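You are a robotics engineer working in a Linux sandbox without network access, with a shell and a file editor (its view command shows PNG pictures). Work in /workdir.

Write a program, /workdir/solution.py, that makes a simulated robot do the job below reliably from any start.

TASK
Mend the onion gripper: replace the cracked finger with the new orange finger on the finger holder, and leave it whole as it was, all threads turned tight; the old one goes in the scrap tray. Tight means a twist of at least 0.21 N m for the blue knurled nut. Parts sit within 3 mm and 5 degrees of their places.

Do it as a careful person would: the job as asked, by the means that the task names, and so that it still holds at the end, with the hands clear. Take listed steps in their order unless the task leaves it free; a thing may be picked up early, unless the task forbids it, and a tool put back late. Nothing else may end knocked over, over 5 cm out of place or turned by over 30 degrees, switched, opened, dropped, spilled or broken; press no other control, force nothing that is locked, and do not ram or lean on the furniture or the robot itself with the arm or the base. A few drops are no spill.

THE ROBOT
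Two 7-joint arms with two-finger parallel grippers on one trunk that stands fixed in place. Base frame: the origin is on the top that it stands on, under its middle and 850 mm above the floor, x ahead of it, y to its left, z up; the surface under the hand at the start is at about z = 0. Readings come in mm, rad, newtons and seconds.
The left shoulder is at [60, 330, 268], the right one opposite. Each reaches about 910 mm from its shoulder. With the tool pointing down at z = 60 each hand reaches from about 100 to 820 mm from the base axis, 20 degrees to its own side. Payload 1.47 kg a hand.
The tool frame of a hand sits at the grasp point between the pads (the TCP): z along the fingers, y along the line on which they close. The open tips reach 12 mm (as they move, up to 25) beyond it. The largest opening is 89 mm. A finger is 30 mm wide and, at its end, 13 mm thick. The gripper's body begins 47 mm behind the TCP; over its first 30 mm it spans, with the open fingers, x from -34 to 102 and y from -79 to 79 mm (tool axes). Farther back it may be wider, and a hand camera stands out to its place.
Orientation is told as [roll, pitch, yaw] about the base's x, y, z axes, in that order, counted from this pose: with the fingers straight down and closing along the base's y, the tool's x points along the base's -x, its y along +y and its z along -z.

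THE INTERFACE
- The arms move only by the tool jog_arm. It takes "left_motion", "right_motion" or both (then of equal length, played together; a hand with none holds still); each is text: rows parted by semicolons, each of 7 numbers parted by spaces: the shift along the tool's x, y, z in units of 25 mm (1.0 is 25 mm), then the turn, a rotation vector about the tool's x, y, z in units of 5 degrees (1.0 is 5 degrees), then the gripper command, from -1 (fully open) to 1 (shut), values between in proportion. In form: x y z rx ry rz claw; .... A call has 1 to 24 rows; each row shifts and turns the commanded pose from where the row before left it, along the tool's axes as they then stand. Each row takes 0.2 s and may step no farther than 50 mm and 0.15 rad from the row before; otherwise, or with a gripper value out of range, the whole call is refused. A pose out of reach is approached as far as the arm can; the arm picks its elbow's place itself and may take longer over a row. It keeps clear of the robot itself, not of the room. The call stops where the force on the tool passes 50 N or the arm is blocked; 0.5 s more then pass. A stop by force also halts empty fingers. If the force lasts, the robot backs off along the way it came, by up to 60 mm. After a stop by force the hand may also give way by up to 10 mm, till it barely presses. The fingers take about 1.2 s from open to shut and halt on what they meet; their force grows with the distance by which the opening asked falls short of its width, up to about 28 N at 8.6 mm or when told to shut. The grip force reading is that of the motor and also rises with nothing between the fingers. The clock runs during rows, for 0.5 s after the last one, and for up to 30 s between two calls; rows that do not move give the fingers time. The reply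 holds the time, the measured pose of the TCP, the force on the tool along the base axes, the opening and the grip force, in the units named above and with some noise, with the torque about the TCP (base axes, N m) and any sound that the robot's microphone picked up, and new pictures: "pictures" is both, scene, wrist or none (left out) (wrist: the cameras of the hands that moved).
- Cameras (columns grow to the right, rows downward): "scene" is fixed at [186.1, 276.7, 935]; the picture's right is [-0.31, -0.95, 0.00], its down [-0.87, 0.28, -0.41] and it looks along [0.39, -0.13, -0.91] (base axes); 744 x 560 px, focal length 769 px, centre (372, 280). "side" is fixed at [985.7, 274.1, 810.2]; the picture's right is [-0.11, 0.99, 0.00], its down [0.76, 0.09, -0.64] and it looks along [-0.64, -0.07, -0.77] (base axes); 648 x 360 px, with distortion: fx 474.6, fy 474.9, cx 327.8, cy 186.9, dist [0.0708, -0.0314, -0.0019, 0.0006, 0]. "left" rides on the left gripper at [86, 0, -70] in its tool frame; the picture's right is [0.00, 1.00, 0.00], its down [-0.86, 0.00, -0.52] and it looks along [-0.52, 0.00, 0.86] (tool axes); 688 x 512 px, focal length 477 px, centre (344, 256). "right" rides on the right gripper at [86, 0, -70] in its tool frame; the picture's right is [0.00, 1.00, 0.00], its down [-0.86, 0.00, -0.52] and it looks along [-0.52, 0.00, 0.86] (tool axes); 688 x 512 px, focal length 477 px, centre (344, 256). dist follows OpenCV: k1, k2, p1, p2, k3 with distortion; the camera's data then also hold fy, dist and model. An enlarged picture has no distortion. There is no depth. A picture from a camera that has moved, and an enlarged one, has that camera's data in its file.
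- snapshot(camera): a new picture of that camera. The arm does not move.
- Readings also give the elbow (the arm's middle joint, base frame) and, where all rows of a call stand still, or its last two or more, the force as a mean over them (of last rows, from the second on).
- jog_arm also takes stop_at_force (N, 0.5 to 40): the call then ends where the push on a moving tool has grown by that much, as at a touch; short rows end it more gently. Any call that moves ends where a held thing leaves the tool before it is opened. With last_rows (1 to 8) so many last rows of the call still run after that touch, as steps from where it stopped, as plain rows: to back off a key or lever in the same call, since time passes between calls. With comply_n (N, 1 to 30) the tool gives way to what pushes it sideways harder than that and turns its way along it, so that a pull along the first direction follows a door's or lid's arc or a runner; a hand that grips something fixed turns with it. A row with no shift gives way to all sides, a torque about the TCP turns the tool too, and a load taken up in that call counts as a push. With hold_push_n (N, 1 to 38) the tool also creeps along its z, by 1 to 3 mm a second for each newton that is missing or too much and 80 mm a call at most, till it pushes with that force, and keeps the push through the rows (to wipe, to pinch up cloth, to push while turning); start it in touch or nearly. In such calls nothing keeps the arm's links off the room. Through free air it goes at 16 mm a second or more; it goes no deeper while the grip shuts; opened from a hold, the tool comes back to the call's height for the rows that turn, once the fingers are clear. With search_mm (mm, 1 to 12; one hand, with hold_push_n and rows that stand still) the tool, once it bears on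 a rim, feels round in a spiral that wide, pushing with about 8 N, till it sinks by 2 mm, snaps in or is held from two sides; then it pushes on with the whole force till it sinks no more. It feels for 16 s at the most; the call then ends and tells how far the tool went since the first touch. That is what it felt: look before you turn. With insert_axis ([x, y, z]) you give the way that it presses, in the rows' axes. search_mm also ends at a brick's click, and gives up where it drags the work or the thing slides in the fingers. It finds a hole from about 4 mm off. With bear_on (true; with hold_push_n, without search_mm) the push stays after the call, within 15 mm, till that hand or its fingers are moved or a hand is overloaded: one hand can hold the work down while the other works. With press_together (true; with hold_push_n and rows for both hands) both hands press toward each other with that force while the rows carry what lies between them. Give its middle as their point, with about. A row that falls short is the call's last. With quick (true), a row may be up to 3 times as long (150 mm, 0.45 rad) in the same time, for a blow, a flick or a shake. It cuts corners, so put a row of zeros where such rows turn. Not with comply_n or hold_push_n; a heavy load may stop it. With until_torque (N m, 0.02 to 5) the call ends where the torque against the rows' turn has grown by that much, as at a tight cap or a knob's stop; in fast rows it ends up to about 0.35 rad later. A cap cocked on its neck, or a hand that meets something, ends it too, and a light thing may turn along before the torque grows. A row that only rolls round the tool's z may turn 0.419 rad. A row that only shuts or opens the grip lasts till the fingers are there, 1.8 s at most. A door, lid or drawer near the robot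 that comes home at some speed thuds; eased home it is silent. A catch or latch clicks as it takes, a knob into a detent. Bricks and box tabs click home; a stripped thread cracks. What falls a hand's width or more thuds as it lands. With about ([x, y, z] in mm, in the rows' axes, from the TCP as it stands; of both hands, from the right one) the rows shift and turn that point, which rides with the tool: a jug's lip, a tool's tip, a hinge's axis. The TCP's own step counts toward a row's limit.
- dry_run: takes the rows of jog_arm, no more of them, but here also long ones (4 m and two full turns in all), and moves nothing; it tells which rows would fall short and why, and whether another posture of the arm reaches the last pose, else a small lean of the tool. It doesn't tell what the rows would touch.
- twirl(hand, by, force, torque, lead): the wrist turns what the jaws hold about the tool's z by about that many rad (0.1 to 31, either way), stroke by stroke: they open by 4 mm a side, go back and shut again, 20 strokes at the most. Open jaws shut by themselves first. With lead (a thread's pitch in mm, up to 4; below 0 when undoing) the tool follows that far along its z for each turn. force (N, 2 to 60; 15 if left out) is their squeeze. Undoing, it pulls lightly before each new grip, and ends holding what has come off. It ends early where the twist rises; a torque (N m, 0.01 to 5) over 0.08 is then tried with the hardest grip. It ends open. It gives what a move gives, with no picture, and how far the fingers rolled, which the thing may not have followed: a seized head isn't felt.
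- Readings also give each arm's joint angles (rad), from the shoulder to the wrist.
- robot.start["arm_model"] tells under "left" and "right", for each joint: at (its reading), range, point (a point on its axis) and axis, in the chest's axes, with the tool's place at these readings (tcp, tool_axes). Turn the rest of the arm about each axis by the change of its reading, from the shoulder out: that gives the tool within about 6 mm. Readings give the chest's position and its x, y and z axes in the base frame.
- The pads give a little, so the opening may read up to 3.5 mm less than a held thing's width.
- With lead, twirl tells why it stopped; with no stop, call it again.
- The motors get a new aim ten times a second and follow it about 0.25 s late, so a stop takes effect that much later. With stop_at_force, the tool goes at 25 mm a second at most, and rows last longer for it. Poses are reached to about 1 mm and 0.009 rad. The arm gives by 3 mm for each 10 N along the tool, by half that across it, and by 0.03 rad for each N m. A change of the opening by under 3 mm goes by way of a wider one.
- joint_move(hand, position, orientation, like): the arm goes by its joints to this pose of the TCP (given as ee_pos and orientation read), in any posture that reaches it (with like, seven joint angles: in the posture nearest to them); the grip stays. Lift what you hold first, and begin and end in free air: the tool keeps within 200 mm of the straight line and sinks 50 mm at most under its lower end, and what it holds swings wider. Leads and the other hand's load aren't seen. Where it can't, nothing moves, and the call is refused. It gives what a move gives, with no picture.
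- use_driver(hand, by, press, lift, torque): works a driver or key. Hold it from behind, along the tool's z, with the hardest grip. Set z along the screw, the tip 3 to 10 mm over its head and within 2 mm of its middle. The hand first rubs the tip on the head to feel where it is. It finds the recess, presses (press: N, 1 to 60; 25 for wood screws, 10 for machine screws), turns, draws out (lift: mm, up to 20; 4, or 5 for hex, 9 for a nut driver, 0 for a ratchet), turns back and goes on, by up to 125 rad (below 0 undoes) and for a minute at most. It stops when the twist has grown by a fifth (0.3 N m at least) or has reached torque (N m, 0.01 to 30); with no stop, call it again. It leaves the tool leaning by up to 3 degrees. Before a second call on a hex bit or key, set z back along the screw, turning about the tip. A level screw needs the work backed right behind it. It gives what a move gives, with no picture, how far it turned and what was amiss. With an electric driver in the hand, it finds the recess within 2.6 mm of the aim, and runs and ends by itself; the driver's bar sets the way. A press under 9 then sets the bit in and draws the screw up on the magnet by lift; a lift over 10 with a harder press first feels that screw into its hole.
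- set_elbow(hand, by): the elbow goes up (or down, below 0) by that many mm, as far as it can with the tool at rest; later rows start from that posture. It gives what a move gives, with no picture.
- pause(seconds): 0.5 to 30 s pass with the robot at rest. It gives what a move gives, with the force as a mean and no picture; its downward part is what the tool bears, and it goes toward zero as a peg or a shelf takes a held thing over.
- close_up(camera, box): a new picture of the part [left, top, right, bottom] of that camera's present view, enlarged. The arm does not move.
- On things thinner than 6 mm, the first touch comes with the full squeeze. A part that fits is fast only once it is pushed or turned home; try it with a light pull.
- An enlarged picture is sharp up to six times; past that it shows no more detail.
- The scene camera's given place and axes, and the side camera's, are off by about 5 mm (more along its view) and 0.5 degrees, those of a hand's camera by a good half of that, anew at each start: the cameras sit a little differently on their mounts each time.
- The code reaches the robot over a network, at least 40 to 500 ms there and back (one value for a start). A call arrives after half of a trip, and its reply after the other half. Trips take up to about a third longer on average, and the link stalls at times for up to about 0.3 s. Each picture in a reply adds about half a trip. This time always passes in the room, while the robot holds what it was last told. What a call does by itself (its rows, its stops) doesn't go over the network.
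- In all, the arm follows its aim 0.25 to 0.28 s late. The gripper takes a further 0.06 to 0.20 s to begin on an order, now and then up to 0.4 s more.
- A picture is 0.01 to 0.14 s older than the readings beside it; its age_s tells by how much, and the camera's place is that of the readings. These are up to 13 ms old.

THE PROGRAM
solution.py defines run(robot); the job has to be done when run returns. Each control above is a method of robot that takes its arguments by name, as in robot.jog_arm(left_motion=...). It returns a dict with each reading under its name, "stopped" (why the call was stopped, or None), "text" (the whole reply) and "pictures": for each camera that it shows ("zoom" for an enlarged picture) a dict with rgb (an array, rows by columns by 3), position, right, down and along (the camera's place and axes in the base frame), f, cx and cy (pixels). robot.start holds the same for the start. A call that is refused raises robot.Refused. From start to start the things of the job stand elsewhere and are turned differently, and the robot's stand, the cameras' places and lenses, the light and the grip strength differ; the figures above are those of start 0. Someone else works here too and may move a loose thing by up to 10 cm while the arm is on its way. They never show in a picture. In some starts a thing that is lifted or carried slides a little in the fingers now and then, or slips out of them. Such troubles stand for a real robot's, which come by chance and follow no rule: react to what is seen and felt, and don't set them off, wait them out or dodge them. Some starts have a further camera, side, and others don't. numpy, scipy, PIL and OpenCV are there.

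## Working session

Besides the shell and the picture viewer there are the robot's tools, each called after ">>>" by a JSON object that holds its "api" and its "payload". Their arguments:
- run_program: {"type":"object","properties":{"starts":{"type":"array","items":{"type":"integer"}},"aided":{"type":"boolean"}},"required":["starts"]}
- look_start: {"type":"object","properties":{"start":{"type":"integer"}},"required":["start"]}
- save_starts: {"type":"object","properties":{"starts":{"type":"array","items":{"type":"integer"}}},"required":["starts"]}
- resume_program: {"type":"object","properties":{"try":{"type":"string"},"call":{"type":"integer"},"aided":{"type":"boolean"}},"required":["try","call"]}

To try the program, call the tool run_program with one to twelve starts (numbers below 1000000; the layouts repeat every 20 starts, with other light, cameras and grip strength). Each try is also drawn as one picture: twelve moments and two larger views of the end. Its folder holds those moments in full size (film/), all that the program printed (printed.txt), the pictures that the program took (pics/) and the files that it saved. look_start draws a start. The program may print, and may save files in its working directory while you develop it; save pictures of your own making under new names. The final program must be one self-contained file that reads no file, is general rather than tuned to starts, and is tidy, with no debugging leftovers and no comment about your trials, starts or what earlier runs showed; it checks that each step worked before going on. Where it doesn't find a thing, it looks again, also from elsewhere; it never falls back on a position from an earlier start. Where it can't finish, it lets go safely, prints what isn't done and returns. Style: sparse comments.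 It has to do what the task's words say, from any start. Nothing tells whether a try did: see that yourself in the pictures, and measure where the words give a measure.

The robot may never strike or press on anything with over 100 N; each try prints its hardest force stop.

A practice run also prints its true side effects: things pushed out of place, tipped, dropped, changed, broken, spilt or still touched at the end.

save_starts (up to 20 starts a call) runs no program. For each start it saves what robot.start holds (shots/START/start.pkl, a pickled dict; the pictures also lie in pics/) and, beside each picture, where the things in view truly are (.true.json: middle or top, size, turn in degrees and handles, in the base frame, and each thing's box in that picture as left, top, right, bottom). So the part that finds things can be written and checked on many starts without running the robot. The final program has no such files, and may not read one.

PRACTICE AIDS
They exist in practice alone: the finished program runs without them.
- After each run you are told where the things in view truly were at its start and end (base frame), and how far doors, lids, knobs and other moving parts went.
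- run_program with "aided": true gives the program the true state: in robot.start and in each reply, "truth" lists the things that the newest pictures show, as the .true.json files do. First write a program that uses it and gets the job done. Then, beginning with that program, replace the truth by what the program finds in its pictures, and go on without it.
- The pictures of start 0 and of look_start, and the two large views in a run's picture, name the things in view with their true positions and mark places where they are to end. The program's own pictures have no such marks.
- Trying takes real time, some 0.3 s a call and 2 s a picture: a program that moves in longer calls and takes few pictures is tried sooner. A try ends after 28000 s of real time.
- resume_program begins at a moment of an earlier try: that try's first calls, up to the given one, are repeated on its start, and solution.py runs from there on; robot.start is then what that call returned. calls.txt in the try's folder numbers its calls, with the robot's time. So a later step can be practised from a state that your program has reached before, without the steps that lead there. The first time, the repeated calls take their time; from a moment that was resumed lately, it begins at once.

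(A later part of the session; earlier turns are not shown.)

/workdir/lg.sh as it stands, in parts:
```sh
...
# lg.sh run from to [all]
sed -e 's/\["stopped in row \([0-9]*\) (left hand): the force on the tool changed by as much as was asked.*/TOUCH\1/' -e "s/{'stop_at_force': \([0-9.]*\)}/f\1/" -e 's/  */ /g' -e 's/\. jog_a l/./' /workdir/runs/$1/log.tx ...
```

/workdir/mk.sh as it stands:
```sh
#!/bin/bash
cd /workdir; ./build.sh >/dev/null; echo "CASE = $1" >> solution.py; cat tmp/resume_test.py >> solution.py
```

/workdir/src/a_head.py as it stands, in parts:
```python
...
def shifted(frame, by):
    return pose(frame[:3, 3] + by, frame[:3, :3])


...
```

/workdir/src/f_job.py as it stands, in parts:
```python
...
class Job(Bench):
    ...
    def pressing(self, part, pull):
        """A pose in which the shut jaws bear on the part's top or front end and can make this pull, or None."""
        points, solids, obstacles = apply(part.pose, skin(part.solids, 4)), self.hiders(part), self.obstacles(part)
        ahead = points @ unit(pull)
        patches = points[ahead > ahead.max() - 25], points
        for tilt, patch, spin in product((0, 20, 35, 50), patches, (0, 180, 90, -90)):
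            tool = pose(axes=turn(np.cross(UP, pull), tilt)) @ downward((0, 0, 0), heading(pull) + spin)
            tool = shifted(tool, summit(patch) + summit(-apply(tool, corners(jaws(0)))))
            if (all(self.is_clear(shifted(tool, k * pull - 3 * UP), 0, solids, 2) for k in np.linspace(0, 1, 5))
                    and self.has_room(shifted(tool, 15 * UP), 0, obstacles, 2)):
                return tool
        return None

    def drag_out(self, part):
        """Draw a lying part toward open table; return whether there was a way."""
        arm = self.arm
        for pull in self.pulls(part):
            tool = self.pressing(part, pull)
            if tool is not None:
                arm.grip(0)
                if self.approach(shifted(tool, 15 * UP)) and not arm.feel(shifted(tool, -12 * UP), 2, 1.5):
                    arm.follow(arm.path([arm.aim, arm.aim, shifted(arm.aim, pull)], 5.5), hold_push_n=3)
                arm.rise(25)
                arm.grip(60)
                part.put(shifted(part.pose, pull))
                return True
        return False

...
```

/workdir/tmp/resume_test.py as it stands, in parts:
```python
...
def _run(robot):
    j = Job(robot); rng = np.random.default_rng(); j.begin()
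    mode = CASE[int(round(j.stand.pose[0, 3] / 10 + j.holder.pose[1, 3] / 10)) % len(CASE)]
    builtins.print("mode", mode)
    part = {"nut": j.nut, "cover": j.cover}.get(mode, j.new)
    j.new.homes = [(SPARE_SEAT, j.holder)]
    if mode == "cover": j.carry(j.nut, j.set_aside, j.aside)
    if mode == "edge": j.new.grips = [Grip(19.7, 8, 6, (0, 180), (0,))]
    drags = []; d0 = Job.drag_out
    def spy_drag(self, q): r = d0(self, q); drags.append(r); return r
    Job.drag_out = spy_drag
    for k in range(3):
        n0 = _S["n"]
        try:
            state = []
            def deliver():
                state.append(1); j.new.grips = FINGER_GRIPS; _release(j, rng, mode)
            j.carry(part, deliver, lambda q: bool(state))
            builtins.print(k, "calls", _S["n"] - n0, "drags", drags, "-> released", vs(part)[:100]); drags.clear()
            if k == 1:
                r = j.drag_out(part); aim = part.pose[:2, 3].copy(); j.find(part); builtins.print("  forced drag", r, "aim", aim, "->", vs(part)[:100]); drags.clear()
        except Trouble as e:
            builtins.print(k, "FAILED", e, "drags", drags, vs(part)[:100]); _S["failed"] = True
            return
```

>>> {"api": "run_program", "payload": {"starts": [0,2,3,4,6,9,12,17], "aided": true}}

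```text
start 0: the program ran to its end; ended at 440 s after 172 calls; force stops 0; side effects: none; picture: runs/039_start0/film.png
truly, at the start (base frame, mm): onion gripper middle [537.0, 365.0, 77.0], turned 161.0 degrees; orange finger middle [531.0, 350.0, 76.0], turned 161.0 degrees; orange finger middle [575.0, 371.0, 76.0], turned -109.0 degrees; orange finger middle [510.0, 393.0, 76.0], turned -109.0 degrees; orange finger middle [435.0, 195.0, 62.0], turned 70.0 degrees; round cover middle [542.0, 382.0, 132.0], turned 161.0 degrees; blue knurled nut middle [543.0, 382.0, 149.0], turned 161.0 degrees; cracked finger middle [554.0, 414.0, 76.0], turned 161.0 degrees; grip scrap top [594.0, 69.0, 4.0], turned 69.0 degrees; onion middle [258.0, 417.0, 31.0], turned 0.0 degrees; onion middle [266.0, 496.0, 36.0], turned 0.0 degrees; scrap tray middle [594.0, 69.0, 13.0], turned 69.0 degrees; finger holder middle [435.0, 195.0, 47.0], turned 70.0 degrees; onion middle [250.0, 20.0, 31.0], turned 0.0 degrees; onion middle [124.0, 510.0, 33.0], turned 0.0 degrees
truly, at the end (base frame, mm): onion gripper middle [537.0, 365.0, 77.0], turned 161.0 degrees; orange finger middle [531.0, 350.0, 76.0], turned 161.0 degrees; orange finger middle [575.0, 371.0, 76.0], turned -109.0 degrees; orange finger middle [527.0, 161.0, 7.0], turned 89.0 degrees; round cover middle [542.0, 382.0, 132.0], turned 161.0 degrees; blue knurled nut middle [543.0, 382.0, 149.0], turned 161.0 degrees; cracked finger middle [554.0, 414.0, 76.0], turned 161.0 degrees; grip scrap top [594.0, 69.0, 4.0], turned 69.0 degrees; scrap tray middle [594.0, 69.0, 13.0], turned 69.0 degrees; finger holder middle [435.0, 195.0, 47.0], turned 70.0 degrees; onion middle [179.0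, -620.0, 36.0], turned 0.0 degrees; onion middle [250.0, 20.0, 31.0], turned 0.0 degrees; onion middle [240.0, -310.0, 36.0], turned 0.0 degrees; onion middle [40.0, -470.0, 36.0], turned 0.0 degrees; onion middle [258.0, 417.0, 31.0], turned 0.0 degrees
mode finger
0 calls 30 drags [] -> released new finger [538.7 151.0 9.9 y-3 l85.0] err [-0.7  0.9  0.1] true yaw 177.0 tilt 84
1 calls 54 drags [] -> released new finger [542.2 269.3 14.0 y81 l87.6] err [0.2 0.4 0.6] true yaw 86.0 tilt 87
  forced drag True aim [544.  234.4] -> new finger [544.7 235.9 14.0 y99 l87.9] err [-0.6  0.   0.9] true yaw 86.0 tilt 87
2 calls 56 drags [] -> released new finger [559.1 161.0 11.2 y90 l83.9] err [0.3 0.6 0.8] true yaw 89.0 tilt 84

start 2: the program ran to its end; ended at 428 s after 207 calls; force stops 0; side effects: none; picture: runs/039_start2/film.png
truly, at the start (base frame, mm): onion gripper middle [480.0, 361.0, 77.0], turned -177.0 degrees; orange finger middle [481.0, 345.0, 76.0], turned -177.0 degrees; orange finger middle [513.0, 381.0, 76.0], turned -87.0 degrees; orange finger middle [445.0, 377.0, 76.0], turned -87.0 degrees; orange finger middle [583.0, 193.0, 62.0], turned 51.0 degrees; round cover middle [479.0, 379.0, 132.0], turned -177.0 degrees; blue knurled nut middle [479.0, 379.0, 149.0], turned -177.0 degrees; cracked finger middle [477.0, 412.0, 76.0], turned -177.0 degrees; grip scrap top [620.0, 353.0, 4.0], turned 95.0 degrees; onion middle [266.0, 496.0, 36.0], turned 0.0 degrees; onion middle [258.0, 417.0, 31.0], turned 0.0 degrees; onion middle [250.0, 20.0, 31.0], turned 0.0 degrees; onion middle [124.0, 510.0, 33.0], turned 0.0 degrees
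truly, at the end (base frame, mm): onion gripper middle [480.0, 361.0, 77.0], turned -177.0 degrees; orange finger middle [481.0, 345.0, 76.0], turned -177.0 degrees; orange finger middle [513.0, 381.0, 76.0], turned -87.0 degrees; orange finger middle [445.0, 377.0, 76.0], turned -87.0 degrees; orange finger middle [583.0, 193.0, 62.0], turned 51.0 degrees; round cover middle [640.0, -61.0, 9.0], turned 3.0 degrees; blue knurled nut middle [540.0, 98.0, 8.0], turned 143.0 degrees; cracked finger middle [477.0, 412.0, 76.0], turned -177.0 degrees; grip scrap top [620.0, 353.0, 4.0], turned 95.0 degrees; finger holder middle [583.0, 193.0, 47.0], turned 51.0 degrees; onion middle [179.0, -620.0, 36.0], turned 0.0 degrees; onion middle [250.0, 20.0, 31.0], turned 0.0 degrees; onion middle [240.0, -310.0, 36.0], turned 0.0 degrees; onion middle [40.0, -470.0, 36.0], turned 0.0 degrees
mode cover
0 calls 27 drags [] -> released cover [639.5 -60.3 1.8 y-30 l2.4] err [-0.3  1.   1.3] true yaw 61.0 tilt 0
1 calls 32 drags [] -> released cover [638.6 -61.5 2.0 y-120 l2.6] err [-0.1  0.9  1.5] true yaw -28.0 tilt 0
  forced drag True aim [551.9   6.2] -> cover [555.0 5.6 1.2 y-120 l1.6] err [-0.   0.8  0.7] true yaw -29.0 tilt 0
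2 calls 23 drags [] -> released cover [639.8 -60.6 1.6 y-90 l2.1] err [-0.   0.6  1.1] true yaw 3.0 tilt 0

start 3: the program ran to its end; ended at 1103 s after 456 calls; force stops 0; side effects: none; picture: runs/039_start3/film.png
truly, at the start (base frame, mm): onion gripper middle [551.0, 359.0, 77.0], turned -176.0 degrees; orange finger middle [552.0, 343.0, 76.0], turned -176.0 degrees; orange finger middle [584.0, 379.0, 76.0], turned -86.0 degrees; orange finger middle [516.0, 374.0, 76.0], turned -86.0 degrees; orange finger middle [500.0, 155.0, 62.0], turned 86.0 degrees; round cover middle [549.0, 376.0, 132.0], turned -175.0 degrees; blue knurled nut middle [550.0, 376.0, 149.0], turned -176.0 degrees; cracked finger middle [547.0, 410.0, 76.0], turned -176.0 degrees; grip scrap top [547.0, 18.0, 4.0], turned 120.0 degrees; onion middle [250.0, 20.0, 31.0], turned 0.0 degrees; finger holder middle [500.0, 155.0, 47.0], turned 86.0 degrees; scrap tray middle [547.0, 18.0, 13.0], turned 120.0 degrees; onion middle [258.0, 417.0, 31.0], turned 0.0 degrees; onion middle [266.0, 496.0, 36.0], turned 0.0 degrees
truly, at the end (base frame, mm): onion gripper middle [551.0, 359.0, 77.0], turned -175.0 degrees; orange finger middle [552.0, 343.0, 76.0], turned -175.0 degrees; orange finger middle [583.0, 379.0, 76.0], turned -85.0 degrees; orange finger middle [516.0, 374.0, 76.0], turned -85.0 degrees; orange finger middle [500.0, 155.0, 62.0], turned 86.0 degrees; round cover middle [549.0, 376.0, 133.0], turned -175.0 degrees; blue knurled nut middle [608.0, 281.0, 8.0], turned 136.0 degrees; cracked finger middle [547.0, 410.0, 76.0], turned -175.0 degrees; grip scrap top [547.0, 18.0, 4.0], turned 120.0 degrees; finger holder middle [500.0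, 155.0, 47.0], turned 86.0 degrees; scrap tray middle [547.0, 18.0, 13.0], turned 120.0 degrees; onion middle [179.0, -620.0, 36.0], turned 0.0 degrees; onion middle [258.0, 417.0, 31.0], turned 0.0 degrees; onion middle [240.0, -310.0, 36.0], turned 0.0 degrees; onion middle [40.0, -470.0, 36.0], turned 0.0 degrees; onion middle [266.0, 496.0, 36.0], turned 0.0 degrees
mode nut
0 calls 97 drags [] -> released nut [512.6 269.5 14.4 y-0 l90.0] err [ 0.5 -0.5 -0.6] true yaw 177.0 tilt 90
Looking again: the nut slipped out of the jaws.
1 calls 268 drags [True, True, True, True, True, True, True] -> released nut [558.1 270.5 14.4 y-82 l90.0] err [ 0.2 -0.6 -0.6] true yaw 99.0 tilt 90
  forced drag True aim [630.2 223. ] -> nut [566.4 266.5 0.0 y-83 l0.0] err [ 0.4 -0.5 -0. ] true yaw 77.0 tilt 0
2 calls 48 drags [] -> released nut [607.8 280.4 0.0 y-30 l0.0] err [-0.2 -0.6  0. ] true yaw 136.0 tilt 0

start 4: the program ran to its end; ended at 334 s after 128 calls; force stops 0; side effects: none; picture: runs/039_start4/film.png
truly, at the start (base frame, mm): onion gripper middle [503.0, 354.0, 77.0], turned -172.0 degrees; orange finger middle [505.0, 338.0, 76.0], turned -172.0 degrees; orange finger middle [534.0, 376.0, 76.0], turned -82.0 degrees; orange finger middle [467.0, 366.0, 76.0], turned -82.0 degrees; orange finger middle [472.0, 210.0, 62.0], turned 79.0 degrees; round cover middle [500.0, 371.0, 132.0], turned -172.0 degrees; blue knurled nut middle [500.0, 371.0, 149.0], turned -172.0 degrees; cracked finger middle [496.0, 405.0, 76.0], turned -172.0 degrees; grip scrap top [531.0, 57.0, 4.0], turned 72.0 degrees; onion middle [250.0, 20.0, 31.0], turned 0.0 degrees; finger holder middle [472.0, 210.0, 47.0], turned 79.0 degrees; scrap tray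 middle [531.0, 57.0, 13.0], turned 72.0 degrees; onion middle [266.0, 496.0, 36.0], turned 0.0 degrees; onion middle [258.0, 417.0, 31.0], turned 0.0 degrees; onion middle [124.0, 510.0, 33.0], turned 0.0 degrees
truly, at the end (base frame, mm): onion gripper middle [503.0, 354.0, 77.0], turned -172.0 degrees; orange finger middle [505.0, 338.0, 76.0], turned -172.0 degrees; orange finger middle [534.0, 376.0, 76.0], turned -82.0 degrees; orange finger middle [467.0, 366.0, 76.0], turned -82.0 degrees; orange finger middle [405.0, 351.0, 12.0], turned 120.0 degrees; round cover middle [500.0, 371.0, 132.0], turned -172.0 degrees; blue knurled nut middle [500.0, 371.0, 149.0], turned -172.0 degrees; cracked finger middle [496.0, 405.0, 76.0], turned -172.0 degrees; grip scrap top [531.0, 57.0, 4.0], turned 72.0 degrees; finger holder middle [472.0, 210.0, 47.0], turned 79.0 degrees; onion middle [258.0, 417.0, 31.0], turned 0.0 degrees; onion middle [266.0, 496.0, 36.0], turned 0.0 degrees; scrap tray middle [531.0, 57.0, 13.0], turned 72.0 degrees; onion middle [179.0, -620.0, 36.0], turned 0.0 degrees; onion middle [124.0, 510.0, 33.0], turned 0.0 degrees; onion middle [250.0, 20.0, 31.0], turned 0.0 degrees
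mode edge
0 calls 32 drags [] -> released new finger [605.8 300.6 14.1 y37 l87.7] err [-0.1 -0.1  0.8] true yaw 60.0 tilt 87
1 calls 31 drags [] -> released new finger [551.8 200.2 14.2 y-108 l87.0] err [-1.1 -0.9  0.5] true yaw -89.0 tilt 87
  forced drag True aim [582.7 183.8] -> new finger [582.4 186.3 14.0 y-73 l87.9] err [-1.   0.3  0.8] true yaw -89.0 tilt 87
2 calls 33 drags [] -> released new finger [384.6 378.0 11.6 y-141 l92.2] err [-3.5 -0.2  0.8] true yaw 120.0 tilt 87

start 6: the program ran to its end; ended at 527 s after 238 calls; force stops 0; side effects: none; picture: runs/039_start6/film.png
truly, at the start (base frame, mm): onion gripper middle [475.0, 350.0, 77.0], turned 170.0 degrees; orange finger middle [472.0, 333.0, 76.0], turned 170.0 degrees; orange finger middle [512.0, 361.0, 76.0], turned -100.0 degrees; orange finger middle [445.0, 372.0, 76.0], turned -100.0 degrees; orange finger middle [503.0, 141.0, 62.0], turned 103.0 degrees; round cover middle [478.0, 367.0, 132.0], turned 170.0 degrees; blue knurled nut middle [478.0, 367.0, 149.0], turned 170.0 degrees; cracked finger middle [484.0, 400.0, 76.0], turned 170.0 degrees; grip scrap top [597.0, -16.0, 4.0], turned 72.0 degrees; onion middle [266.0, 496.0, 36.0], turned 0.0 degrees; finger holder middle [503.0, 141.0, 47.0], turned 103.0 degrees; onion middle [250.0, 20.0, 31.0], turned 0.0 degrees; onion middle [258.0, 417.0, 31.0], turned 0.0 degrees; scrap tray middle [597.0, -16.0, 13.0], turned 72.0 degrees; onion middle [124.0, 510.0, 33.0], turned 0.0 degrees
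truly, at the end (base frame, mm): onion gripper middle [475.0, 350.0, 77.0], turned 170.0 degrees; orange finger middle [472.0, 333.0, 76.0], turned 170.0 degrees; orange finger middle [512.0, 361.0, 76.0], turned -100.0 degrees; orange finger middle [445.0, 373.0, 76.0], turned -100.0 degrees; orange finger middle [503.0, 141.0, 62.0], turned 103.0 degrees; round cover middle [547.0, -205.0, 9.0], turned 5.0 degrees; blue knurled nut middle [607.0, 301.0, 8.0], turned -146.0 degrees; cracked finger middle [484.0, 400.0, 76.0], turned 170.0 degrees; grip scrap top [597.0, -16.0, 4.0], turned 72.0 degrees; scrap tray middle [597.0, -16.0, 13.0], turned 72.0 degrees; onion middle [240.0, -310.0, 36.0], turned 0.0 degrees; finger holder middle [503.0, 141.0, 47.0], turned 103.0 degrees; onion middle [250.0, 20.0, 31.0], turned 0.0 degrees; onion middle [179.0, -620.0, 36.0], turned 0.0 degrees; onion middle [40.0, -470.0, 36.0], turned 0.0 degrees
mode cover
0 calls 27 drags [] -> released cover [558.6 -183.6 1.4 y30 l1.9] err [-0.5  0.2  0.9] true yaw 126.0 tilt 0
1 calls 57 drags [] -> released cover [546.3 -177.4 0.8 y-0 l1.1] err [-0.8  0.5  0.3] true yaw 97.0 tilt 0
  forced drag True aim [476.9 -92.1] -> cover [516.8 -141.3 0.9 y-0 l1.3] err [-0.4  0.7  0.4] true yaw 98.0 tilt 0
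2 calls 23 drags [] -> released cover [547.0 -204.7 1.4 y-90 l1.9] err [0.2 0.2 0.9] true yaw 5.0 tilt 0

start 9: the program ran to its end; ended at 325 s after 128 calls; force stops 0; side effects: none; picture: runs/039_start9/film.png
truly, at the start (base frame, mm): onion gripper middle [509.0, 353.0, 77.0], turned 166.0 degrees; orange finger middle [505.0, 337.0, 76.0], turned 166.0 degrees; orange finger middle [546.0, 362.0, 76.0], turned -104.0 degrees; orange finger middle [480.0, 378.0, 76.0], turned -104.0 degrees; orange finger middle [502.0, 181.0, 62.0], turned 98.0 degrees; round cover middle [513.0, 370.0, 132.0], turned 166.0 degrees; blue knurled nut middle [513.0, 370.0, 149.0], turned 166.0 degrees; cracked finger middle [521.0, 403.0, 76.0], turned 166.0 degrees; grip scrap top [644.0, 66.0, 4.0], turned 93.0 degrees; onion middle [258.0, 417.0, 31.0], turned 0.0 degrees; onion middle [266.0, 496.0, 36.0], turned 0.0 degrees; onion middle [124.0, 510.0, 33.0], turned 0.0 degrees; onion middle [250.0, 20.0, 31.0], turned 0.0 degrees; finger holder middle [502.0, 181.0, 47.0], turned 98.0 degrees
truly, at the end (base frame, mm): onion gripper middle [509.0, 353.0, 77.0], turned 166.0 degrees; orange finger middle [505.0, 337.0, 76.0], turned 166.0 degrees; orange finger middle [546.0, 362.0, 76.0], turned -104.0 degrees; orange finger middle [591.0, 297.0, 7.0], turned 5.0 degrees; round cover middle [513.0, 370.0, 132.0], turned 166.0 degrees; blue knurled nut middle [513.0, 370.0, 149.0], turned 166.0 degrees; cracked finger middle [521.0, 403.0, 76.0], turned 166.0 degrees; grip scrap top [644.0, 66.0, 4.0], turned 93.0 degrees; finger holder middle [502.0, 181.0, 47.0], turned 98.0 degrees; scrap tray middle [644.0, 66.0, 13.0], turned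 93.0 degrees; onion middle [179.0, -620.0, 36.0], turned 0.0 degrees; onion middle [240.0, -310.0, 36.0], turned 0.0 degrees; onion middle [40.0, -470.0, 36.0], turned 0.0 degrees; onion middle [258.0, 417.0, 31.0], turned 0.0 degrees
mode finger
0 calls 34 drags [] -> released new finger [638.5 374.3 10.2 y150 l84.4] err [-0.2 -0.4  0.1] true yaw -30.0 tilt 84
1 calls 30 drags [] -> released new finger [620.5 285.8 10.1 y146 l84.3] err [-0.3 -0.6 -0.1] true yaw -34.0 tilt 84
  forced drag True aim [642.9 258.9] -> new finger [640.9 258.5 10.2 y146 l84.3] err [0.2 0.1 0. ] true yaw -34.0 tilt 84
2 calls 32 drags [] -> released new finger [593.3 264.6 10.0 y4 l84.6] err [-0.2 -0.7 -0. ] true yaw 5.0 tilt 84

start 12: the program ran to its end; ended at 503 s after 279 calls; force stops 0; side effects: none; picture: runs/039_start12/film.png
truly, at the start (base frame, mm): onion gripper middle [568.0, 357.0, 77.0], turned 178.0 degrees; orange finger middle [567.0, 341.0, 76.0], turned 178.0 degrees; orange finger middle [602.0, 374.0, 76.0], turned -92.0 degrees; orange finger middle [534.0, 376.0, 76.0], turned -92.0 degrees; orange finger middle [499.0, 180.0, 62.0], turned 92.0 degrees; round cover middle [568.0, 375.0, 132.0], turned 177.0 degrees; blue knurled nut middle [568.0, 375.0, 149.0], turned 178.0 degrees; cracked finger middle [569.0, 408.0, 76.0], turned 178.0 degrees; grip scrap top [499.0, 53.0, 4.0], turned 99.0 degrees; onion middle [250.0, 20.0, 31.0], turned 0.0 degrees; scrap tray middle [499.0, 53.0, 13.0], turned 99.0 degrees; finger holder middle [499.0, 180.0, 47.0], turned 92.0 degrees; onion middle [258.0, 417.0, 31.0], turned 0.0 degrees; onion middle [266.0, 496.0, 36.0], turned 0.0 degrees; onion middle [124.0, 510.0, 33.0], turned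 0.0 degrees
truly, at the end (base frame, mm): onion gripper middle [567.0, 358.0, 77.0], turned 179.0 degrees; orange finger middle [566.0, 341.0, 76.0], turned 179.0 degrees; orange finger middle [601.0, 375.0, 76.0], turned -91.0 degrees; orange finger middle [533.0, 376.0, 76.0], turned -91.0 degrees; orange finger middle [499.0, 180.0, 62.0], turned 92.0 degrees; round cover middle [567.0, 376.0, 133.0], turned 178.0 degrees; blue knurled nut middle [502.0, 222.0, 9.0], turned -72.0 degrees; cracked finger middle [568.0, 409.0, 76.0], turned 179.0 degrees; grip scrap top [499.0, 53.0, 4.0], turned 99.0 degrees; finger holder middle [499.0, 180.0, 47.0], turned 92.0 degrees; scrap tray middle [499.0, 53.0, 13.0], turned 99.0 degrees; onion middle [179.0, -620.0, 36.0], turned 0.0 degrees; onion middle [250.0, 20.0, 31.0], turned 0.0 degrees; onion middle [258.0, 417.0, 31.0], turned 0.0 degrees; onion middle [240.0, -310.0, 36.0], turned 0.0 degrees; onion middle [40.0, -470.0, 36.0], turned 0.0 degrees
mode nut
0 calls 91 drags [] -> released nut [518.4 274.2 0.0 y163 l0.0] err [-0.6  0.2 -0. ] true yaw 48.0 tilt 0
1 calls 86 drags [True, True] -> released nut [495.9 220.8 21.5 y70 l180.0] err [-0.1 -0.2  4.5] true yaw -58.0 tilt 9
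  forced drag True aim [431.8 247.8] -> nut [495.9 225.1 0.0 y69 l0.0] err [-0.1 -0.9  0. ] true yaw -70.0 tilt 0
2 calls 38 drags [True] -> released nut [501.4 221.5 1.3 y60 l0.0] err [-0.6 -0.5  0.3] true yaw -72.0 tilt 9

start 17: the program ran to its end; ended at 488 s after 114 calls; force stops 0; side effects: grip finger3 on the floor; picture: runs/039_start17/film.png
truly, at the start (base frame, mm): onion gripper middle [584.0, 300.0, 77.0], turned 177.0 degrees; orange finger middle [583.0, 283.0, 76.0], turned 177.0 degrees; orange finger middle [619.0, 315.0, 76.0], turned -93.0 degrees; orange finger middle [551.0, 319.0, 76.0], turned -93.0 degrees; orange finger middle [525.0, 102.0, 62.0], turned 102.0 degrees; round cover middle [585.0, 317.0, 132.0], turned 177.0 degrees; blue knurled nut middle [585.0, 317.0, 149.0], turned 177.0 degrees; cracked finger middle [587.0, 351.0, 76.0], turned 177.0 degrees; grip scrap top [629.0, 126.0, 4.0], turned 88.0 degrees; onion middle [250.0, -30.0, 31.0], turned 0.0 degrees; finger holder middle [525.0, 102.0, 47.0], turned 102.0 degrees; onion middle [258.0, 367.0, 31.0], turned 0.0 degrees; onion middle [266.0, 446.0, 36.0], turned 0.0 degrees
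truly, at the end (base frame, mm): onion gripper middle [584.0, 300.0, 77.0], turned 177.0 degrees; orange finger middle [583.0, 283.0, 76.0], turned 177.0 degrees; orange finger middle [619.0, 315.0, 76.0], turned -93.0 degrees; orange finger middle [1088.0, 309.0, -838.0], turned 0.0 degrees; round cover middle [585.0, 317.0, 132.0], turned 177.0 degrees; blue knurled nut middle [585.0, 317.0, 149.0], turned 177.0 degrees; cracked finger middle [587.0, 351.0, 76.0], turned 177.0 degrees; grip scrap top [629.0, 126.0, 4.0], turned 88.0 degrees; finger holder middle [525.0, 102.0, 47.0], turned 102.0 degrees; onion middle [240.0, -360.0, 36.0], turned 0.0 degrees; onion middle [179.0, -670.0, 36.0], turned 0.0 degrees; onion middle [250.0, -30.0, 31.0], turned 0.0 degrees; onion middle [40.0, -520.0, 36.0], turned 0.0 degrees; scrap tray middle [629.0, 126.0, 13.0], turned 88.0 degrees
mode finger
0 FAILED the new finger was not found drags [] new finger [699.2 341.3 9.9 y-0 l84.0] err [ 80.2  58.1 -69.5] true yaw -93.0 tilt 0
```

```bash
cd /workdir; grep -n "hold_push_n': 3\|measure.*True nut\|> drag_out\|> pick\|slipped\|f2 \|'stop_at_force': 2}" runs/039_start3/log.txt | sed -e 's/  */ /g' -e 's/^[0-9]*: *//' -e 's/\. jog_a l/./' -e 's/\["stopped in row.*//' -e 's/j6.*el/el/' | cut -c1-170 | sed -n 4,70p
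```

```text
276.1 #124 . {'stop_at_force': 2} [522.3, 255.0, 56.1] [ -0.2 50. -31.4] F [0.3, 0.4, 1.2] Tz 0.02 w 0.0 el 392 
280.3 #125 . {'hold_push_n': 3} [567.6, 226.8, 43.5] [ -0.2 49.9 -31.5] F [-0.8, -0.7, -0.9] Tz -0.02 w 0.0 el 274 ['left hand out of reach, approached as far as the arm 
311.0 #139 measure share 1.00 True nut [518.5 269.1 14.4 y-6 l90.0] err [ 0.7 0.2 -0.6] true yaw -6.0 tilt 90
311.0 #139 > pick nut
311.0 #139 > drag_out nut
336.8 #148 . {'stop_at_force': 2} [525.6, 253.4, 56.0] [ -0.1 49.7 -36.2] F [-0.8, -0.3, -0.2] Tz 0.01 w 0.0 el 394 
341.2 #149 . {'hold_push_n': 3} [572.7, 219.5, 43.4] [ 0. 49.6 -36.2] F [0.2, 0.2, -0.3] Tz -0.03 w 0.0 el 269 ['left hand out of reach, approached as far as the arm can:
553.7 #224 measure share 0.80 True nut [512.9 265.3 11.1 y149 l90.0] err [-1.9 -4.9 -0.9] true yaw 46.0 tilt 38
553.7 #224 > pick nut
553.7 #224 > drag_out nut
579.2 #235 . {'stop_at_force': 2} [506.0, 272.6, 50.6] [ -0.3 49.9 179.9] F [0.6, 0.2, 0.2] Tz 0.04 w 0.2 el 480 
583.6 #236 . {'hold_push_n': 3} [443.1, 273.2, 39.8] [ -0.3 49.9 179.9] F [-0.1, 0.1, 0.0] Tz 0.0 w 0.2 el 462 
620.2 #251 measure share 0.87 True nut [524.7 273.6 4.2 y-169 l0.0] err [ 1.7 -1.4 1.2] true yaw 42.0 tilt 27
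620.2 #251 > pick nut
620.2 #251 > drag_out nut
650.6 #264 . {'stop_at_force': 2} [530.8, 265.1, 46.7] [ -0.5 50.2 -50.3] F [0.1, 0.6, 1.3] Tz -0.01 w 0.1 el 403 
656.4 #265 . {'hold_push_n': 3} [584.0, 200.9, 27.8] [ -0.4 50.1 -50.2] F [0.0, -0.6, 0.3] Tz 0.02 w 0.1 el 256 ['left hand out of reach, approached as far as the arm can
688.5 #279 measure share 0.71 True nut [523.4 273.9 0.0 y169 l0.0] err [ 0.4 -1.1 -3. ] true yaw 44.0 tilt 30
688.5 #279 > pick nut
688.5 #279 > drag_out nut
713.9 #290 . {'stop_at_force': 2} [534.5, 264.8, 43.2] [ -50. 0.1 -131.8] F [-0.4, 0.8, 0.9] Tz -0.04 w 0.2 el 396 
718.4 #291 . {'hold_push_n': 3} [581.0, 223.0, 29.3] [ -49.9 0.2 -131.8] F [0.2, -0.3, -0.4] Tz -0.01 w 0.2 el 262 ['left hand out of reach, approached as far as the arm 
751.3 #305 measure share 0.97 True nut [522.2 273.1 0.0 y129 l0.0] err [1.2 0.1 0. ] true yaw 49.0 tilt 0
751.3 #305 > pick nut
751.3 #305 > drag_out nut
781.0 #316 . {'stop_at_force': 2} [532.7, 264.2, 38.5] [ -50. -0.1 -132. ] F [-0.4, 0.1, 0.0] Tz 0.02 w 0.0 el 394 
785.7 #317 . {'hold_push_n': 3} [580.8, 221.1, 24.8] [ -49.7 0. -132.1] F [0.2, -0.5, -0.1] Tz 0.03 w 0.0 el 260 ['left hand out of reach, approached as far as the arm ca
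820.3 #331 measure share 0.95 True nut [520.8 272.7 0.0 y168 l0.0] err [ 0.8 -0.3 0. ] true yaw 51.0 tilt 0
820.3 #331 > pick nut
820.3 #331 > drag_out nut
853.2 #349 . {'stop_at_force': 2} [528.2, 266.0, 43.2] [ 0. 50. -50.6] F [-0.4, -0.9, 0.5] Tz 0.02 w 0.0 el 416 
858.5 #350 . {'hold_push_n': 3} [585.2, 198.1, 42.8] [ 0.4 50.3 -50.2] F [-3.0, 2.2, 15.8] Tz -0.02 w 0.0 el 268 ['left hand out of reach, approached as far as the arm ca
889.5 #364 measure share 1.00 True nut [577.8 204.3 0.0 y168 l0.0] err [ 0.8 -0.7 0. ] true yaw 51.0 tilt 0
889.5 #364 > pick nut
925.4 #378 PRINT Looking again: the nut slipped out of the jaws. 
933.3 #383 measure share 0.96 True nut [558.1 270.5 14.4 y-82 l90.0] err [ 0.2 -0.6 -0.6] true yaw 99.0 tilt 90
933.3 #383 > drag_out nut
959.6 #393 . {'stop_at_force': 2} [556.2, 263.7, 56.6] [ -0.3 49.9 -33.6] F [-0.2, 0.0, 1.4] Tz -0.02 w 0.0 el 356 
962.5 #394 . {'hold_push_n': 3} [577.2, 248.7, 48.8] [ -0.3 49.9 -33.6] F [0.3, 0.3, 0.0] Tz 0.01 w 0.0 el 281 ['left hand out of reach, approached as far as the arm can:
992.1 #408 measure share 1.00 True nut [566.4 266.5 0.0 y-83 l0.0] err [ 0.4 -0.5 -0. ] true yaw 77.0 tilt 0
992.1 #408 > pick nut
1051.1 #434 measure share 1.00 True nut [612.7 221.4 0.0 y-64 l0.2] err [ 0.7 -0.6 0. ] true yaw 96.0 tilt 0
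1051.1 #434 > pick nut
1102.7 #456 measure share 0.89 True nut [607.8 280.4 0.0 y-30 l0.0] err [-0.2 -0.6 0. ] true yaw 136.0 tilt 0
```

```bash
cd /workdir; for s in 12 6; do echo == $s; grep -n "hold_push_n': 3\|measure.*True\|> drag_out\|> pick\|slipped\|f2 \|'stop_at_force': 2}" runs/039_start$s/log.txt | sed -e 's/  */ /g' -e 's/^[0-9]*: *//' -e 's/\. jog_a l/./' -e 's/\["stopped in row.*//' -e 's/j6.*el/el/' | cut -c1-170 | tail -24; done
```

```text
== 12
190.5 #109 measure share 0.95 True nut [518.4 274.2 0.0 y163 l0.0] err [-0.6 0.2 -0. ] true yaw 48.0 tilt 0
190.5 #109 > pick nut
190.5 #109 > drag_out nut
215.2 #132 . {'stop_at_force': 2} [507.9, 275.6, 43.0] [ 0.1 49.9 177.6] F [-0.4, 0.7, 0.8] Tz 0.0 w 0.1 el 496 
219.1 #133 . {'hold_push_n': 3} [446.4, 278.4, 31.0] [ 0.1 49.9 177.6] F [0.2, 1.0, -0.4] Tz 0.0 w 0.1 el 497 
254.2 #148 measure share 0.91 True nut [521.1 273.2 0.0 y163 l0.0] err [-0.9 -0.8 -0. ] true yaw 51.0 tilt 0
254.2 #148 > pick nut
254.2 #148 > drag_out nut
277.7 #159 . {'stop_at_force': 2} [529.4, 263.7, 38.2] [ -50.3 0. -140.5] F [0.1, 0.1, 0.8] Tz -0.02 w 0.0 el 411 
282.8 #160 . {'hold_push_n': 3} [584.2, 200.0, 38.4] [ -50.7 0.3 -140.4] F [-4.6, 3.9, 16.9] Tz 0.02 w 0.0 el 261 ['left hand out of reach, approached as far as the arm c
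310.1 #174 measure share 1.00 True nut [573.7 210.6 0.0 y163 l0.0] err [-0.3 -1.4 -0. ] true yaw 51.0 tilt 0
310.1 #174 > pick nut
352.6 #195 measure share 1.00 True nut [495.9 220.8 21.5 y70 l180.0] err [-0.1 -0.2 4.5] true yaw -58.0 tilt 9
352.6 #195 > drag_out nut
386.8 #226 . {'stop_at_force': 2} [485.9, 225.5, 41.9] [ 49.9 0.1 -112.5] F [0.1, -0.4, 0.0] Tz -0.02 w 0.0 el 487 
390.6 #227 . {'hold_push_n': 3} [437.1, 246.2, 28.6] [ 50. 0.1 -112.6] F [-0.2, 0.5, 0.7] Tz -0.03 w 0.0 el 468 
418.9 #241 measure share 0.99 True nut [495.9 225.1 0.0 y69 l0.0] err [-0.1 -0.9 0. ] true yaw -70.0 tilt 0
418.9 #241 > pick nut
418.9 #241 > drag_out nut
440.5 #249 . {'stop_at_force': 2} [490.9, 228.9, 40.8] [-34.8 0.3 53.5] F [-0.4, -0.1, 0.7] Tz -0.02 w 0.0 el 508 
443.7 #250 . {'hold_push_n': 3} [454.3, 257.9, 40.4] [-35.7 -0.2 53.5] F [2.7, -0.6, 16.6] Tz 0.02 w 0.0 el 504 
459.4 #258 measure share 1.00 True nut [455.4 254.7 0.0 y69 l0.0] err [-0.6 -0.3 0. ] true yaw -70.0 tilt 0
459.4 #258 > pick nut
502.9 #279 measure share 0.98 True nut [501.4 221.5 1.3 y60 l0.0] err [-0.6 -0.5 0.3] true yaw -72.0 tilt 9
== 6
230.0 #110 measure share 1.00 True nut [606.8 301.8 0.0 y47 l0.3] err [-0.2 0.8 0. ] true yaw -146.0 tilt 0
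230.0 #110 > pick cover
291.7 #137 measure share 1.00 True cover [558.6 -183.6 1.4 y30 l1.9] err [-0.5 0.2 0.9] true yaw 126.0 tilt 0
291.7 #137 > pick cover
364.6 #170 measure share 1.00 True cover [608.5 202.6 0.9 y-13 l1.1] err [-0.7 0.5 0.4] true yaw 82.0 tilt 0
364.6 #170 > pick cover
423.3 #194 measure share 1.00 True cover [546.3 -177.4 0.8 y-0 l1.1] err [-0.8 0.5 0.3] true yaw 97.0 tilt 0
423.3 #194 > drag_out cover
439.8 #201 . {'stop_at_force': 2} [528.3, -154.2, 41.2] [ -0.1 0.1 129.3] F [0.4, 1.0, 0.2] Tz -0.02 w 0.0 el 390 
445.6 #202 . {'hold_push_n': 3} [458.9, -68.8, 27.3] [ -0.2 0.1 129.3] F [0.3, -0.2, 0.6] Tz -0.02 w 0.0 el 466 
472.4 #215 measure share 0.99 True cover [516.8 -141.3 0.9 y-0 l1.3] err [-0.4 0.7 0.4] true yaw 98.0 tilt 0
472.4 #215 > pick cover
526.0 #238 measure share 1.00 True cover [547.0 -204.7 1.4 y-90 l1.9] err [0.2 0.2 0.9] true yaw 5.0 tilt 0
```

```bash
cd /workdir; python3 - <<'E'
def sub(path, old, new):
    s=open(path).read(); assert s.count(old)==1,(path,old[:60],s.count(old)); open(path,'w').write(s.replace(old,new))
sub('src/f_job.py','''        patches = points[ahead > ahead.max() - 25], points
        for tilt, patch, spin in product((0, 20, 35, 50), patches, (0, 180, 90, -90)):
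''','''        patches, spins = [points[ahead > ahead.max() - 25], points], (0, 180, 90, -90)
        if isinstance(part, RoundPart):  # a corner of the jaws catches in its hole
            patches, spins = [points], (45, -45, 135, -135)
        for tilt, patch, spin in product((0, 20, 35, 50), patches, spins):
''')
sub('src/f_job.py','''for tilt, patch, spin in product((0, 20, 35, 50), patches, spins):''','''for tilt, patch, spin in product(tilts, patches, spins):''')
sub('src/f_job.py','''patches, spins = [points[ahead > ahead.max() - 25], points], (0, 180, 90, -90)''','''tilts, patches, spins = (0, 20, 35, 50), [points[ahead > ahead.max() - 25], points], (0, 180, 90, -90)''')
sub('src/f_job.py','''patches, spins = [points], (45, -45, 135, -135)''','''tilts, patches, spins = (35, 50, 20), [points], (45, -45, 135, -135)''')
sub('src/f_job.py','''[arm.aim, arm.aim, shifted(arm.aim, pull)], 5.5)''','''[arm.aim] * 3 + [shifted(arm.aim, pull)], 5.5)''')
sub('tmp/resume_test.py','            if k == 1:','            if k < 2:')
E
./mk.sh '["nut"]'
```

```text
(no output)
```

>>> {"api": "run_program", "payload": {"starts": [3,12,8,18,10], "aided": true}}

```text
start 3: the program ran to its end; ended at 926 s after 385 calls; force stops 0; side effects: none; picture: runs/040_start3/film.png
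truly, at the start (base frame, mm): onion gripper middle [551.0, 359.0, 77.0], turned -176.0 degrees; orange finger middle [552.0, 343.0, 76.0], turned -176.0 degrees; orange finger middle [584.0, 379.0, 76.0], turned -86.0 degrees; orange finger middle [516.0, 374.0, 76.0], turned -86.0 degrees; orange finger middle [500.0, 155.0, 62.0], turned 86.0 degrees; round cover middle [549.0, 376.0, 132.0], turned -175.0 degrees; blue knurled nut middle [550.0, 376.0, 149.0], turned -176.0 degrees; cracked finger middle [547.0, 410.0, 76.0], turned -176.0 degrees; grip scrap top [547.0, 18.0, 4.0], turned 120.0 degrees; onion middle [250.0, 20.0, 31.0], turned 0.0 degrees; finger holder middle [500.0, 155.0, 47.0], turned 86.0 degrees; scrap tray middle [547.0, 18.0, 13.0], turned 120.0 degrees; onion middle [258.0, 417.0, 31.0], turned 0.0 degrees; onion middle [266.0, 496.0, 36.0], turned 0.0 degrees
truly, at the end (base frame, mm): onion gripper middle [551.0, 359.0, 77.0], turned -176.0 degrees; orange finger middle [552.0, 343.0, 76.0], turned -175.0 degrees; orange finger middle [584.0, 379.0, 76.0], turned -86.0 degrees; orange finger middle [500.0, 155.0, 62.0], turned 86.0 degrees; round cover middle [549.0, 376.0, 133.0], turned -175.0 degrees; blue knurled nut middle [502.0, 263.0, 15.0], turned 169.0 degrees; cracked finger middle [547.0, 410.0, 76.0], turned -175.0 degrees; grip scrap top [547.0, 18.0, 4.0], turned 120.0 degrees; finger holder middle [500.0, 155.0, 47.0], turned 86.0 degrees; scrap tray middle [547.0, 18.0, 13.0], turned 120.0 degrees; onion middle [258.0, 417.0, 31.0], turned 0.0 degrees; onion middle [179.0, -620.0, 36.0], turned 0.0 degrees; onion middle [266.0, 496.0, 36.0], turned 0.0 degrees; onion middle [250.0, 20.0, 31.0], turned 0.0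 degrees; onion middle [240.0, -310.0, 36.0], turned 0.0 degrees; onion middle [40.0, -470.0, 36.0], turned 0.0 degrees
mode nut
0 calls 97 drags [] -> released nut [689.8 277.8 14.4 y-1 l90.0] err [ 0.6 -0.1 -0.6] true yaw 179.0 tilt 90
  forced drag True aim [632.2 231. ] -> nut [680.1 254.6 15.5 y-2 l180.0] err [ 0.1 -0.4 -0.5] true yaw 115.0 tilt 180
1 calls 88 drags [] -> released nut [513.5 278.9 14.4 y3 l90.0] err [ 0.9 -1.1 -0.6] true yaw -175.0 tilt 90
  forced drag True aim [601.5 221. ] -> nut [519.9 251.9 15.5 y3 l180.0] err [-0.1 -0.1 -0.5] true yaw 163.0 tilt 180
2 calls 137 drags [] -> released nut [503.7 270.0 14.4 y-11 l90.0] err [ 0.1 -0.9 -0.6] true yaw 169.0 tilt 90

start 12: the program ran to its end; ended at 653 s after 325 calls; force stops 0; side effects: none; picture: runs/040_start12/film.png
truly, at the start (base frame, mm): onion gripper middle [568.0, 357.0, 77.0], turned 178.0 degrees; orange finger middle [567.0, 341.0, 76.0], turned 178.0 degrees; orange finger middle [602.0, 374.0, 76.0], turned -92.0 degrees; orange finger middle [534.0, 376.0, 76.0], turned -92.0 degrees; orange finger middle [499.0, 180.0, 62.0], turned 92.0 degrees; round cover middle [568.0, 375.0, 132.0], turned 177.0 degrees; blue knurled nut middle [568.0, 375.0, 149.0], turned 178.0 degrees; cracked finger middle [569.0, 408.0, 76.0], turned 178.0 degrees; grip scrap top [499.0, 53.0, 4.0], turned 99.0 degrees; onion middle [250.0, 20.0, 31.0], turned 0.0 degrees; scrap tray middle [499.0, 53.0, 13.0], turned 99.0 degrees; finger holder middle [499.0, 180.0, 47.0], turned 92.0 degrees; onion middle [258.0, 417.0, 31.0], turned 0.0 degrees; onion middle [266.0, 496.0, 36.0], turned 0.0 degrees; onion middle [124.0, 510.0, 33.0], turned 0.0 degrees
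truly, at the end (base frame, mm): onion gripper middle [567.0, 358.0, 77.0], turned 179.0 degrees; orange finger middle [566.0, 342.0, 76.0], turned 179.0 degrees; orange finger middle [601.0, 375.0, 76.0], turned -91.0 degrees; orange finger middle [533.0, 376.0, 76.0], turned -91.0 degrees; orange finger middle [499.0, 180.0, 62.0], turned 92.0 degrees; round cover middle [567.0, 376.0, 133.0], turned 178.0 degrees; blue knurled nut middle [447.0, 241.0, 8.0], turned 171.0 degrees; cracked finger middle [567.0, 409.0, 76.0], turned 179.0 degrees; grip scrap top [499.0, 53.0, 4.0], turned 99.0 degrees; finger holder middle [499.0, 180.0, 47.0], turned 92.0 degrees; scrap tray middle [499.0, 53.0, 13.0], turned 99.0 degrees; onion middle [258.0, 417.0, 31.0], turned 0.0 degrees; onion middle [250.0, 20.0, 31.0], turned 0.0 degrees; onion middle [179.0, -620.0, 36.0], turned 0.0 degrees; onion middle [266.0, 496.0, 36.0], turned 0.0 degrees; onion middle [240.0, -310.0, 36.0], turned 0.0 degrees
mode nut
0 calls 91 drags [] -> released nut [509.2 293.2 14.0 y164 l0.0] err [-0.8 -0.8  0. ] true yaw 47.0 tilt 0
  forced drag True aim [452.1 308.9] -> nut [498.9 294.4 17.4 y-78 l90.0] err [ 2.1 -1.3  5.4] true yaw 46.0 tilt 38
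1 calls 113 drags [True, True] -> released nut [480.1 280.2 0.0 y180 l0.0] err [-0.9 -0.8  0. ] true yaw 152.0 tilt 0
  forced drag True aim [445.1 278.6] -> nut [451.1 278.2 0.0 y180 l0.0] err [ 0.1 -0.8  0. ] true yaw 151.0 tilt 0
2 calls 28 drags [] -> released nut [446.3 240.8 15.5 y1 l180.0] err [-0.7 -0.2 -0.5] true yaw 171.0 tilt 180

start 8: the program ran to its end; ended at 401 s after 196 calls; force stops 0; side effects: none; picture: runs/040_start8/film.png
truly, at the start (base frame, mm): onion gripper middle [557.0, 364.0, 77.0], turned 162.0 degrees; orange finger middle [552.0, 348.0, 76.0], turned 162.0 degrees; orange finger middle [595.0, 370.0, 76.0], turned -108.0 degrees; orange finger middle [531.0, 392.0, 76.0], turned -108.0 degrees; orange finger middle [575.0, 233.0, 62.0], turned 92.0 degrees; round cover middle [563.0, 381.0, 132.0], turned 162.0 degrees; blue knurled nut middle [563.0, 381.0, 149.0], turned 162.0 degrees; cracked finger middle [574.0, 413.0, 76.0], turned 162.0 degrees; grip scrap top [599.0, 104.0, 4.0], turned 64.0 degrees; onion middle [258.0, 417.0, 31.0], turned 0.0 degrees; onion middle [250.0, 20.0, 31.0], turned 0.0 degrees; onion middle [266.0, 496.0, 36.0], turned 0.0 degrees; onion middle [124.0, 510.0, 33.0], turned 0.0 degrees
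truly, at the end (base frame, mm): onion gripper middle [557.0, 364.0, 77.0], turned 162.0 degrees; orange finger middle [552.0, 349.0, 76.0], turned 162.0 degrees; orange finger middle [595.0, 370.0, 76.0], turned -108.0 degrees; orange finger middle [575.0, 233.0, 62.0], turned 92.0 degrees; round cover middle [562.0, 381.0, 133.0], turned 162.0 degrees; blue knurled nut middle [545.0, 278.0, 8.0], turned -7.0 degrees; grip scrap top [599.0, 104.0, 4.0], turned 64.0 degrees; finger holder middle [575.0, 233.0, 47.0], turned 92.0 degrees; scrap tray middle [599.0, 104.0, 13.0], turned 64.0 degrees; onion middle [179.0, -620.0, 36.0], turned 0.0 degrees; onion middle [258.0, 417.0, 31.0], turned 0.0 degrees; onion middle [240.0, -310.0, 36.0], turned 0.0 degrees; onion middle [40.0, -470.0, 36.0], turned 0.0 degrees; onion middle [266.0, 496.0, 36.0], turned 0.0 degrees; onion middle [250.0, 20.0, 31.0], turned 0.0 degrees
mode nut
0 calls 95 drags [] -> released nut [520.8 262.1 0.0 y165 l0.0] err [-0.2  0.1  0. ] true yaw 148.0 tilt 0
  forced drag True aim [478.5 248.2] -> nut [484.9 252.6 0.0 y165 l0.0] err [-0.1  0.6  0. ] true yaw 148.0 tilt 0
1 calls 30 drags [] -> released nut [486.5 281.6 0.0 y40 l0.0] err [ 0.5 -0.4 -0. ] true yaw 11.0 tilt 0
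  forced drag True aim [468.5 248.2] -> nut [473.5 252.6 0.0 y40 l0.0] err [-0.5 -0.4 -0. ] true yaw 12.0 tilt 0
2 calls 21 drags [] -> released nut [545.6 278.3 0.0 y0 l0.0] err [0.6 0.3 0. ] true yaw -7.0 tilt 0

start 18: the program ran to its end; ended at 702 s after 305 calls; force stops 0; side effects: none; picture: runs/040_start18/film.png
truly, at the start (base frame, mm): onion gripper middle [449.0, 347.0, 77.0], turned -173.0 degrees; orange finger middle [451.0, 330.0, 76.0], turned -173.0 degrees; orange finger middle [480.0, 368.0, 76.0], turned -83.0 degrees; orange finger middle [413.0, 360.0, 76.0], turned -83.0 degrees; orange finger middle [479.0, 104.0, 62.0], turned 100.0 degrees; round cover middle [446.0, 364.0, 132.0], turned -173.0 degrees; blue knurled nut middle [446.0, 364.0, 149.0], turned -173.0 degrees; cracked finger middle [442.0, 398.0, 76.0], turned -173.0 degrees; grip scrap top [574.0, 114.0, 4.0], turned 85.0 degrees; finger holder middle [479.0, 104.0, 47.0], turned 100.0 degrees; onion middle [216.0, 496.0, 36.0], turned 0.0 degrees; onion middle [208.0, 417.0, 31.0], turned 0.0 degrees; onion middle [200.0, 20.0, 31.0], turned 0.0 degrees; scrap tray middle [574.0, 114.0, 13.0], turned 85.0 degrees
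truly, at the end (base frame, mm): onion gripper middle [447.0, 348.0, 77.0], turned -172.0 degrees; orange finger middle [449.0, 331.0, 76.0], turned -172.0 degrees; orange finger middle [478.0, 370.0, 76.0], turned -82.0 degrees; orange finger middle [479.0, 104.0, 62.0], turned 100.0 degrees; round cover middle [444.0, 365.0, 133.0], turned -172.0 degrees; blue knurled nut middle [612.0, 200.0, 15.0], turned 121.0 degrees; grip scrap top [574.0, 114.0, 4.0], turned 85.0 degrees; scrap tray middle [574.0, 114.0, 13.0], turned 85.0 degrees; finger holder middle [479.0, 104.0, 47.0], turned 100.0 degrees; onion middle [129.0, -620.0, 36.0], turned 0.0 degrees; onion middle [190.0, -310.0, 36.0], turned 0.0 degrees
mode nut
0 calls 111 drags [] -> released nut [515.3 274.9 3.5 y-40 l0.0] err [ 0.3 -2.1  0.5] true yaw -175.0 tilt 28
  forced drag True aim [524.8 241.2] -> nut [516.3 275.6 0.0 y-162 l0.0] err [ 0.3 -1.4 -3. ] true yaw -173.0 tilt 31
1 calls 69 drags [] -> released nut [522.3 207.3 0.0 y60 l0.0] err [ 0.3 -0.7  0. ] true yaw -121.0 tilt 0
  forced drag True aim [481.6 192.5] -> nut [483.9 192.0 0.0 y60 l0.0] err [-0.1 -1.   0. ] true yaw -122.0 tilt 0
2 calls 29 drags [] -> released nut [606.1 195.5 14.4 y120 l90.0] err [ 1.  -0.6 -0.6] true yaw 121.0 tilt 90

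start 10: the program ran to its end; ended at 615 s after 275 calls; force stops 0; side effects: grip nut on the floor; picture: runs/040_start10/film.png
truly, at the start (base frame, mm): onion gripper middle [595.0, 353.0, 77.0], turned 175.0 degrees; orange finger middle [593.0, 336.0, 76.0], turned 175.0 degrees; orange finger middle [630.0, 367.0, 76.0], turned -95.0 degrees; orange finger middle [562.0, 373.0, 76.0], turned -95.0 degrees; orange finger middle [465.0, 262.0, 62.0], turned 100.0 degrees; round cover middle [596.0, 371.0, 132.0], turned 174.0 degrees; blue knurled nut middle [596.0, 370.0, 149.0], turned 175.0 degrees; cracked finger middle [599.0, 404.0, 76.0], turned 175.0 degrees; grip scrap top [538.0, 34.0, 4.0], turned 128.0 degrees; onion middle [266.0, 496.0, 36.0], turned 0.0 degrees; onion middle [258.0, 417.0, 31.0], turned 0.0 degrees; onion middle [250.0, 20.0, 31.0], turned 0.0 degrees; onion middle [124.0, 510.0, 33.0], turned 0.0 degrees; finger holder middle [465.0, 262.0, 47.0], turned 100.0 degrees
truly, at the end (base frame, mm): onion gripper middle [595.0, 353.0, 77.0], turned 175.0 degrees; orange finger middle [593.0, 336.0, 76.0], turned 175.0 degrees; orange finger middle [630.0, 367.0, 76.0], turned -95.0 degrees; orange finger middle [562.0, 373.0, 76.0], turned -95.0 degrees; orange finger middle [465.0, 262.0, 62.0], turned 100.0 degrees; round cover middle [596.0, 371.0, 133.0], turned 174.0 degrees; blue knurled nut middle [815.0, 36.0, -842.0], turned -177.0 degrees; grip scrap top [538.0, 34.0, 4.0], turned 128.0 degrees; onion middle [179.0, -620.0, 36.0], turned 0.0 degrees; onion middle [240.0, -310.0, 36.0], turned 0.0 degrees; onion middle [250.0, 20.0, 31.0], turned 0.0 degrees; scrap tray middle [538.0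, 34.0, 13.0], turned 128.0 degrees; onion middle [40.0, -470.0, 36.0], turned 0.0 degrees
mode nut
0 calls 91 drags [] -> released nut [499.7 312.5 14.4 y87 l90.0] err [-0.3  0.  -0.6] true yaw 85.0 tilt 90
  forced drag True aim [455.5 361.4] -> nut [484.8 313.9 15.5 y87 l180.0] err [ 0.8 -0.1 -0.5] true yaw 130.0 tilt 180
1 FAILED the nut was not found drags [] nut [627.3 261.2 0.0 y-90 l0.0] err [-187.7  225.2  850. ] true yaw -177.0 tilt 0
```

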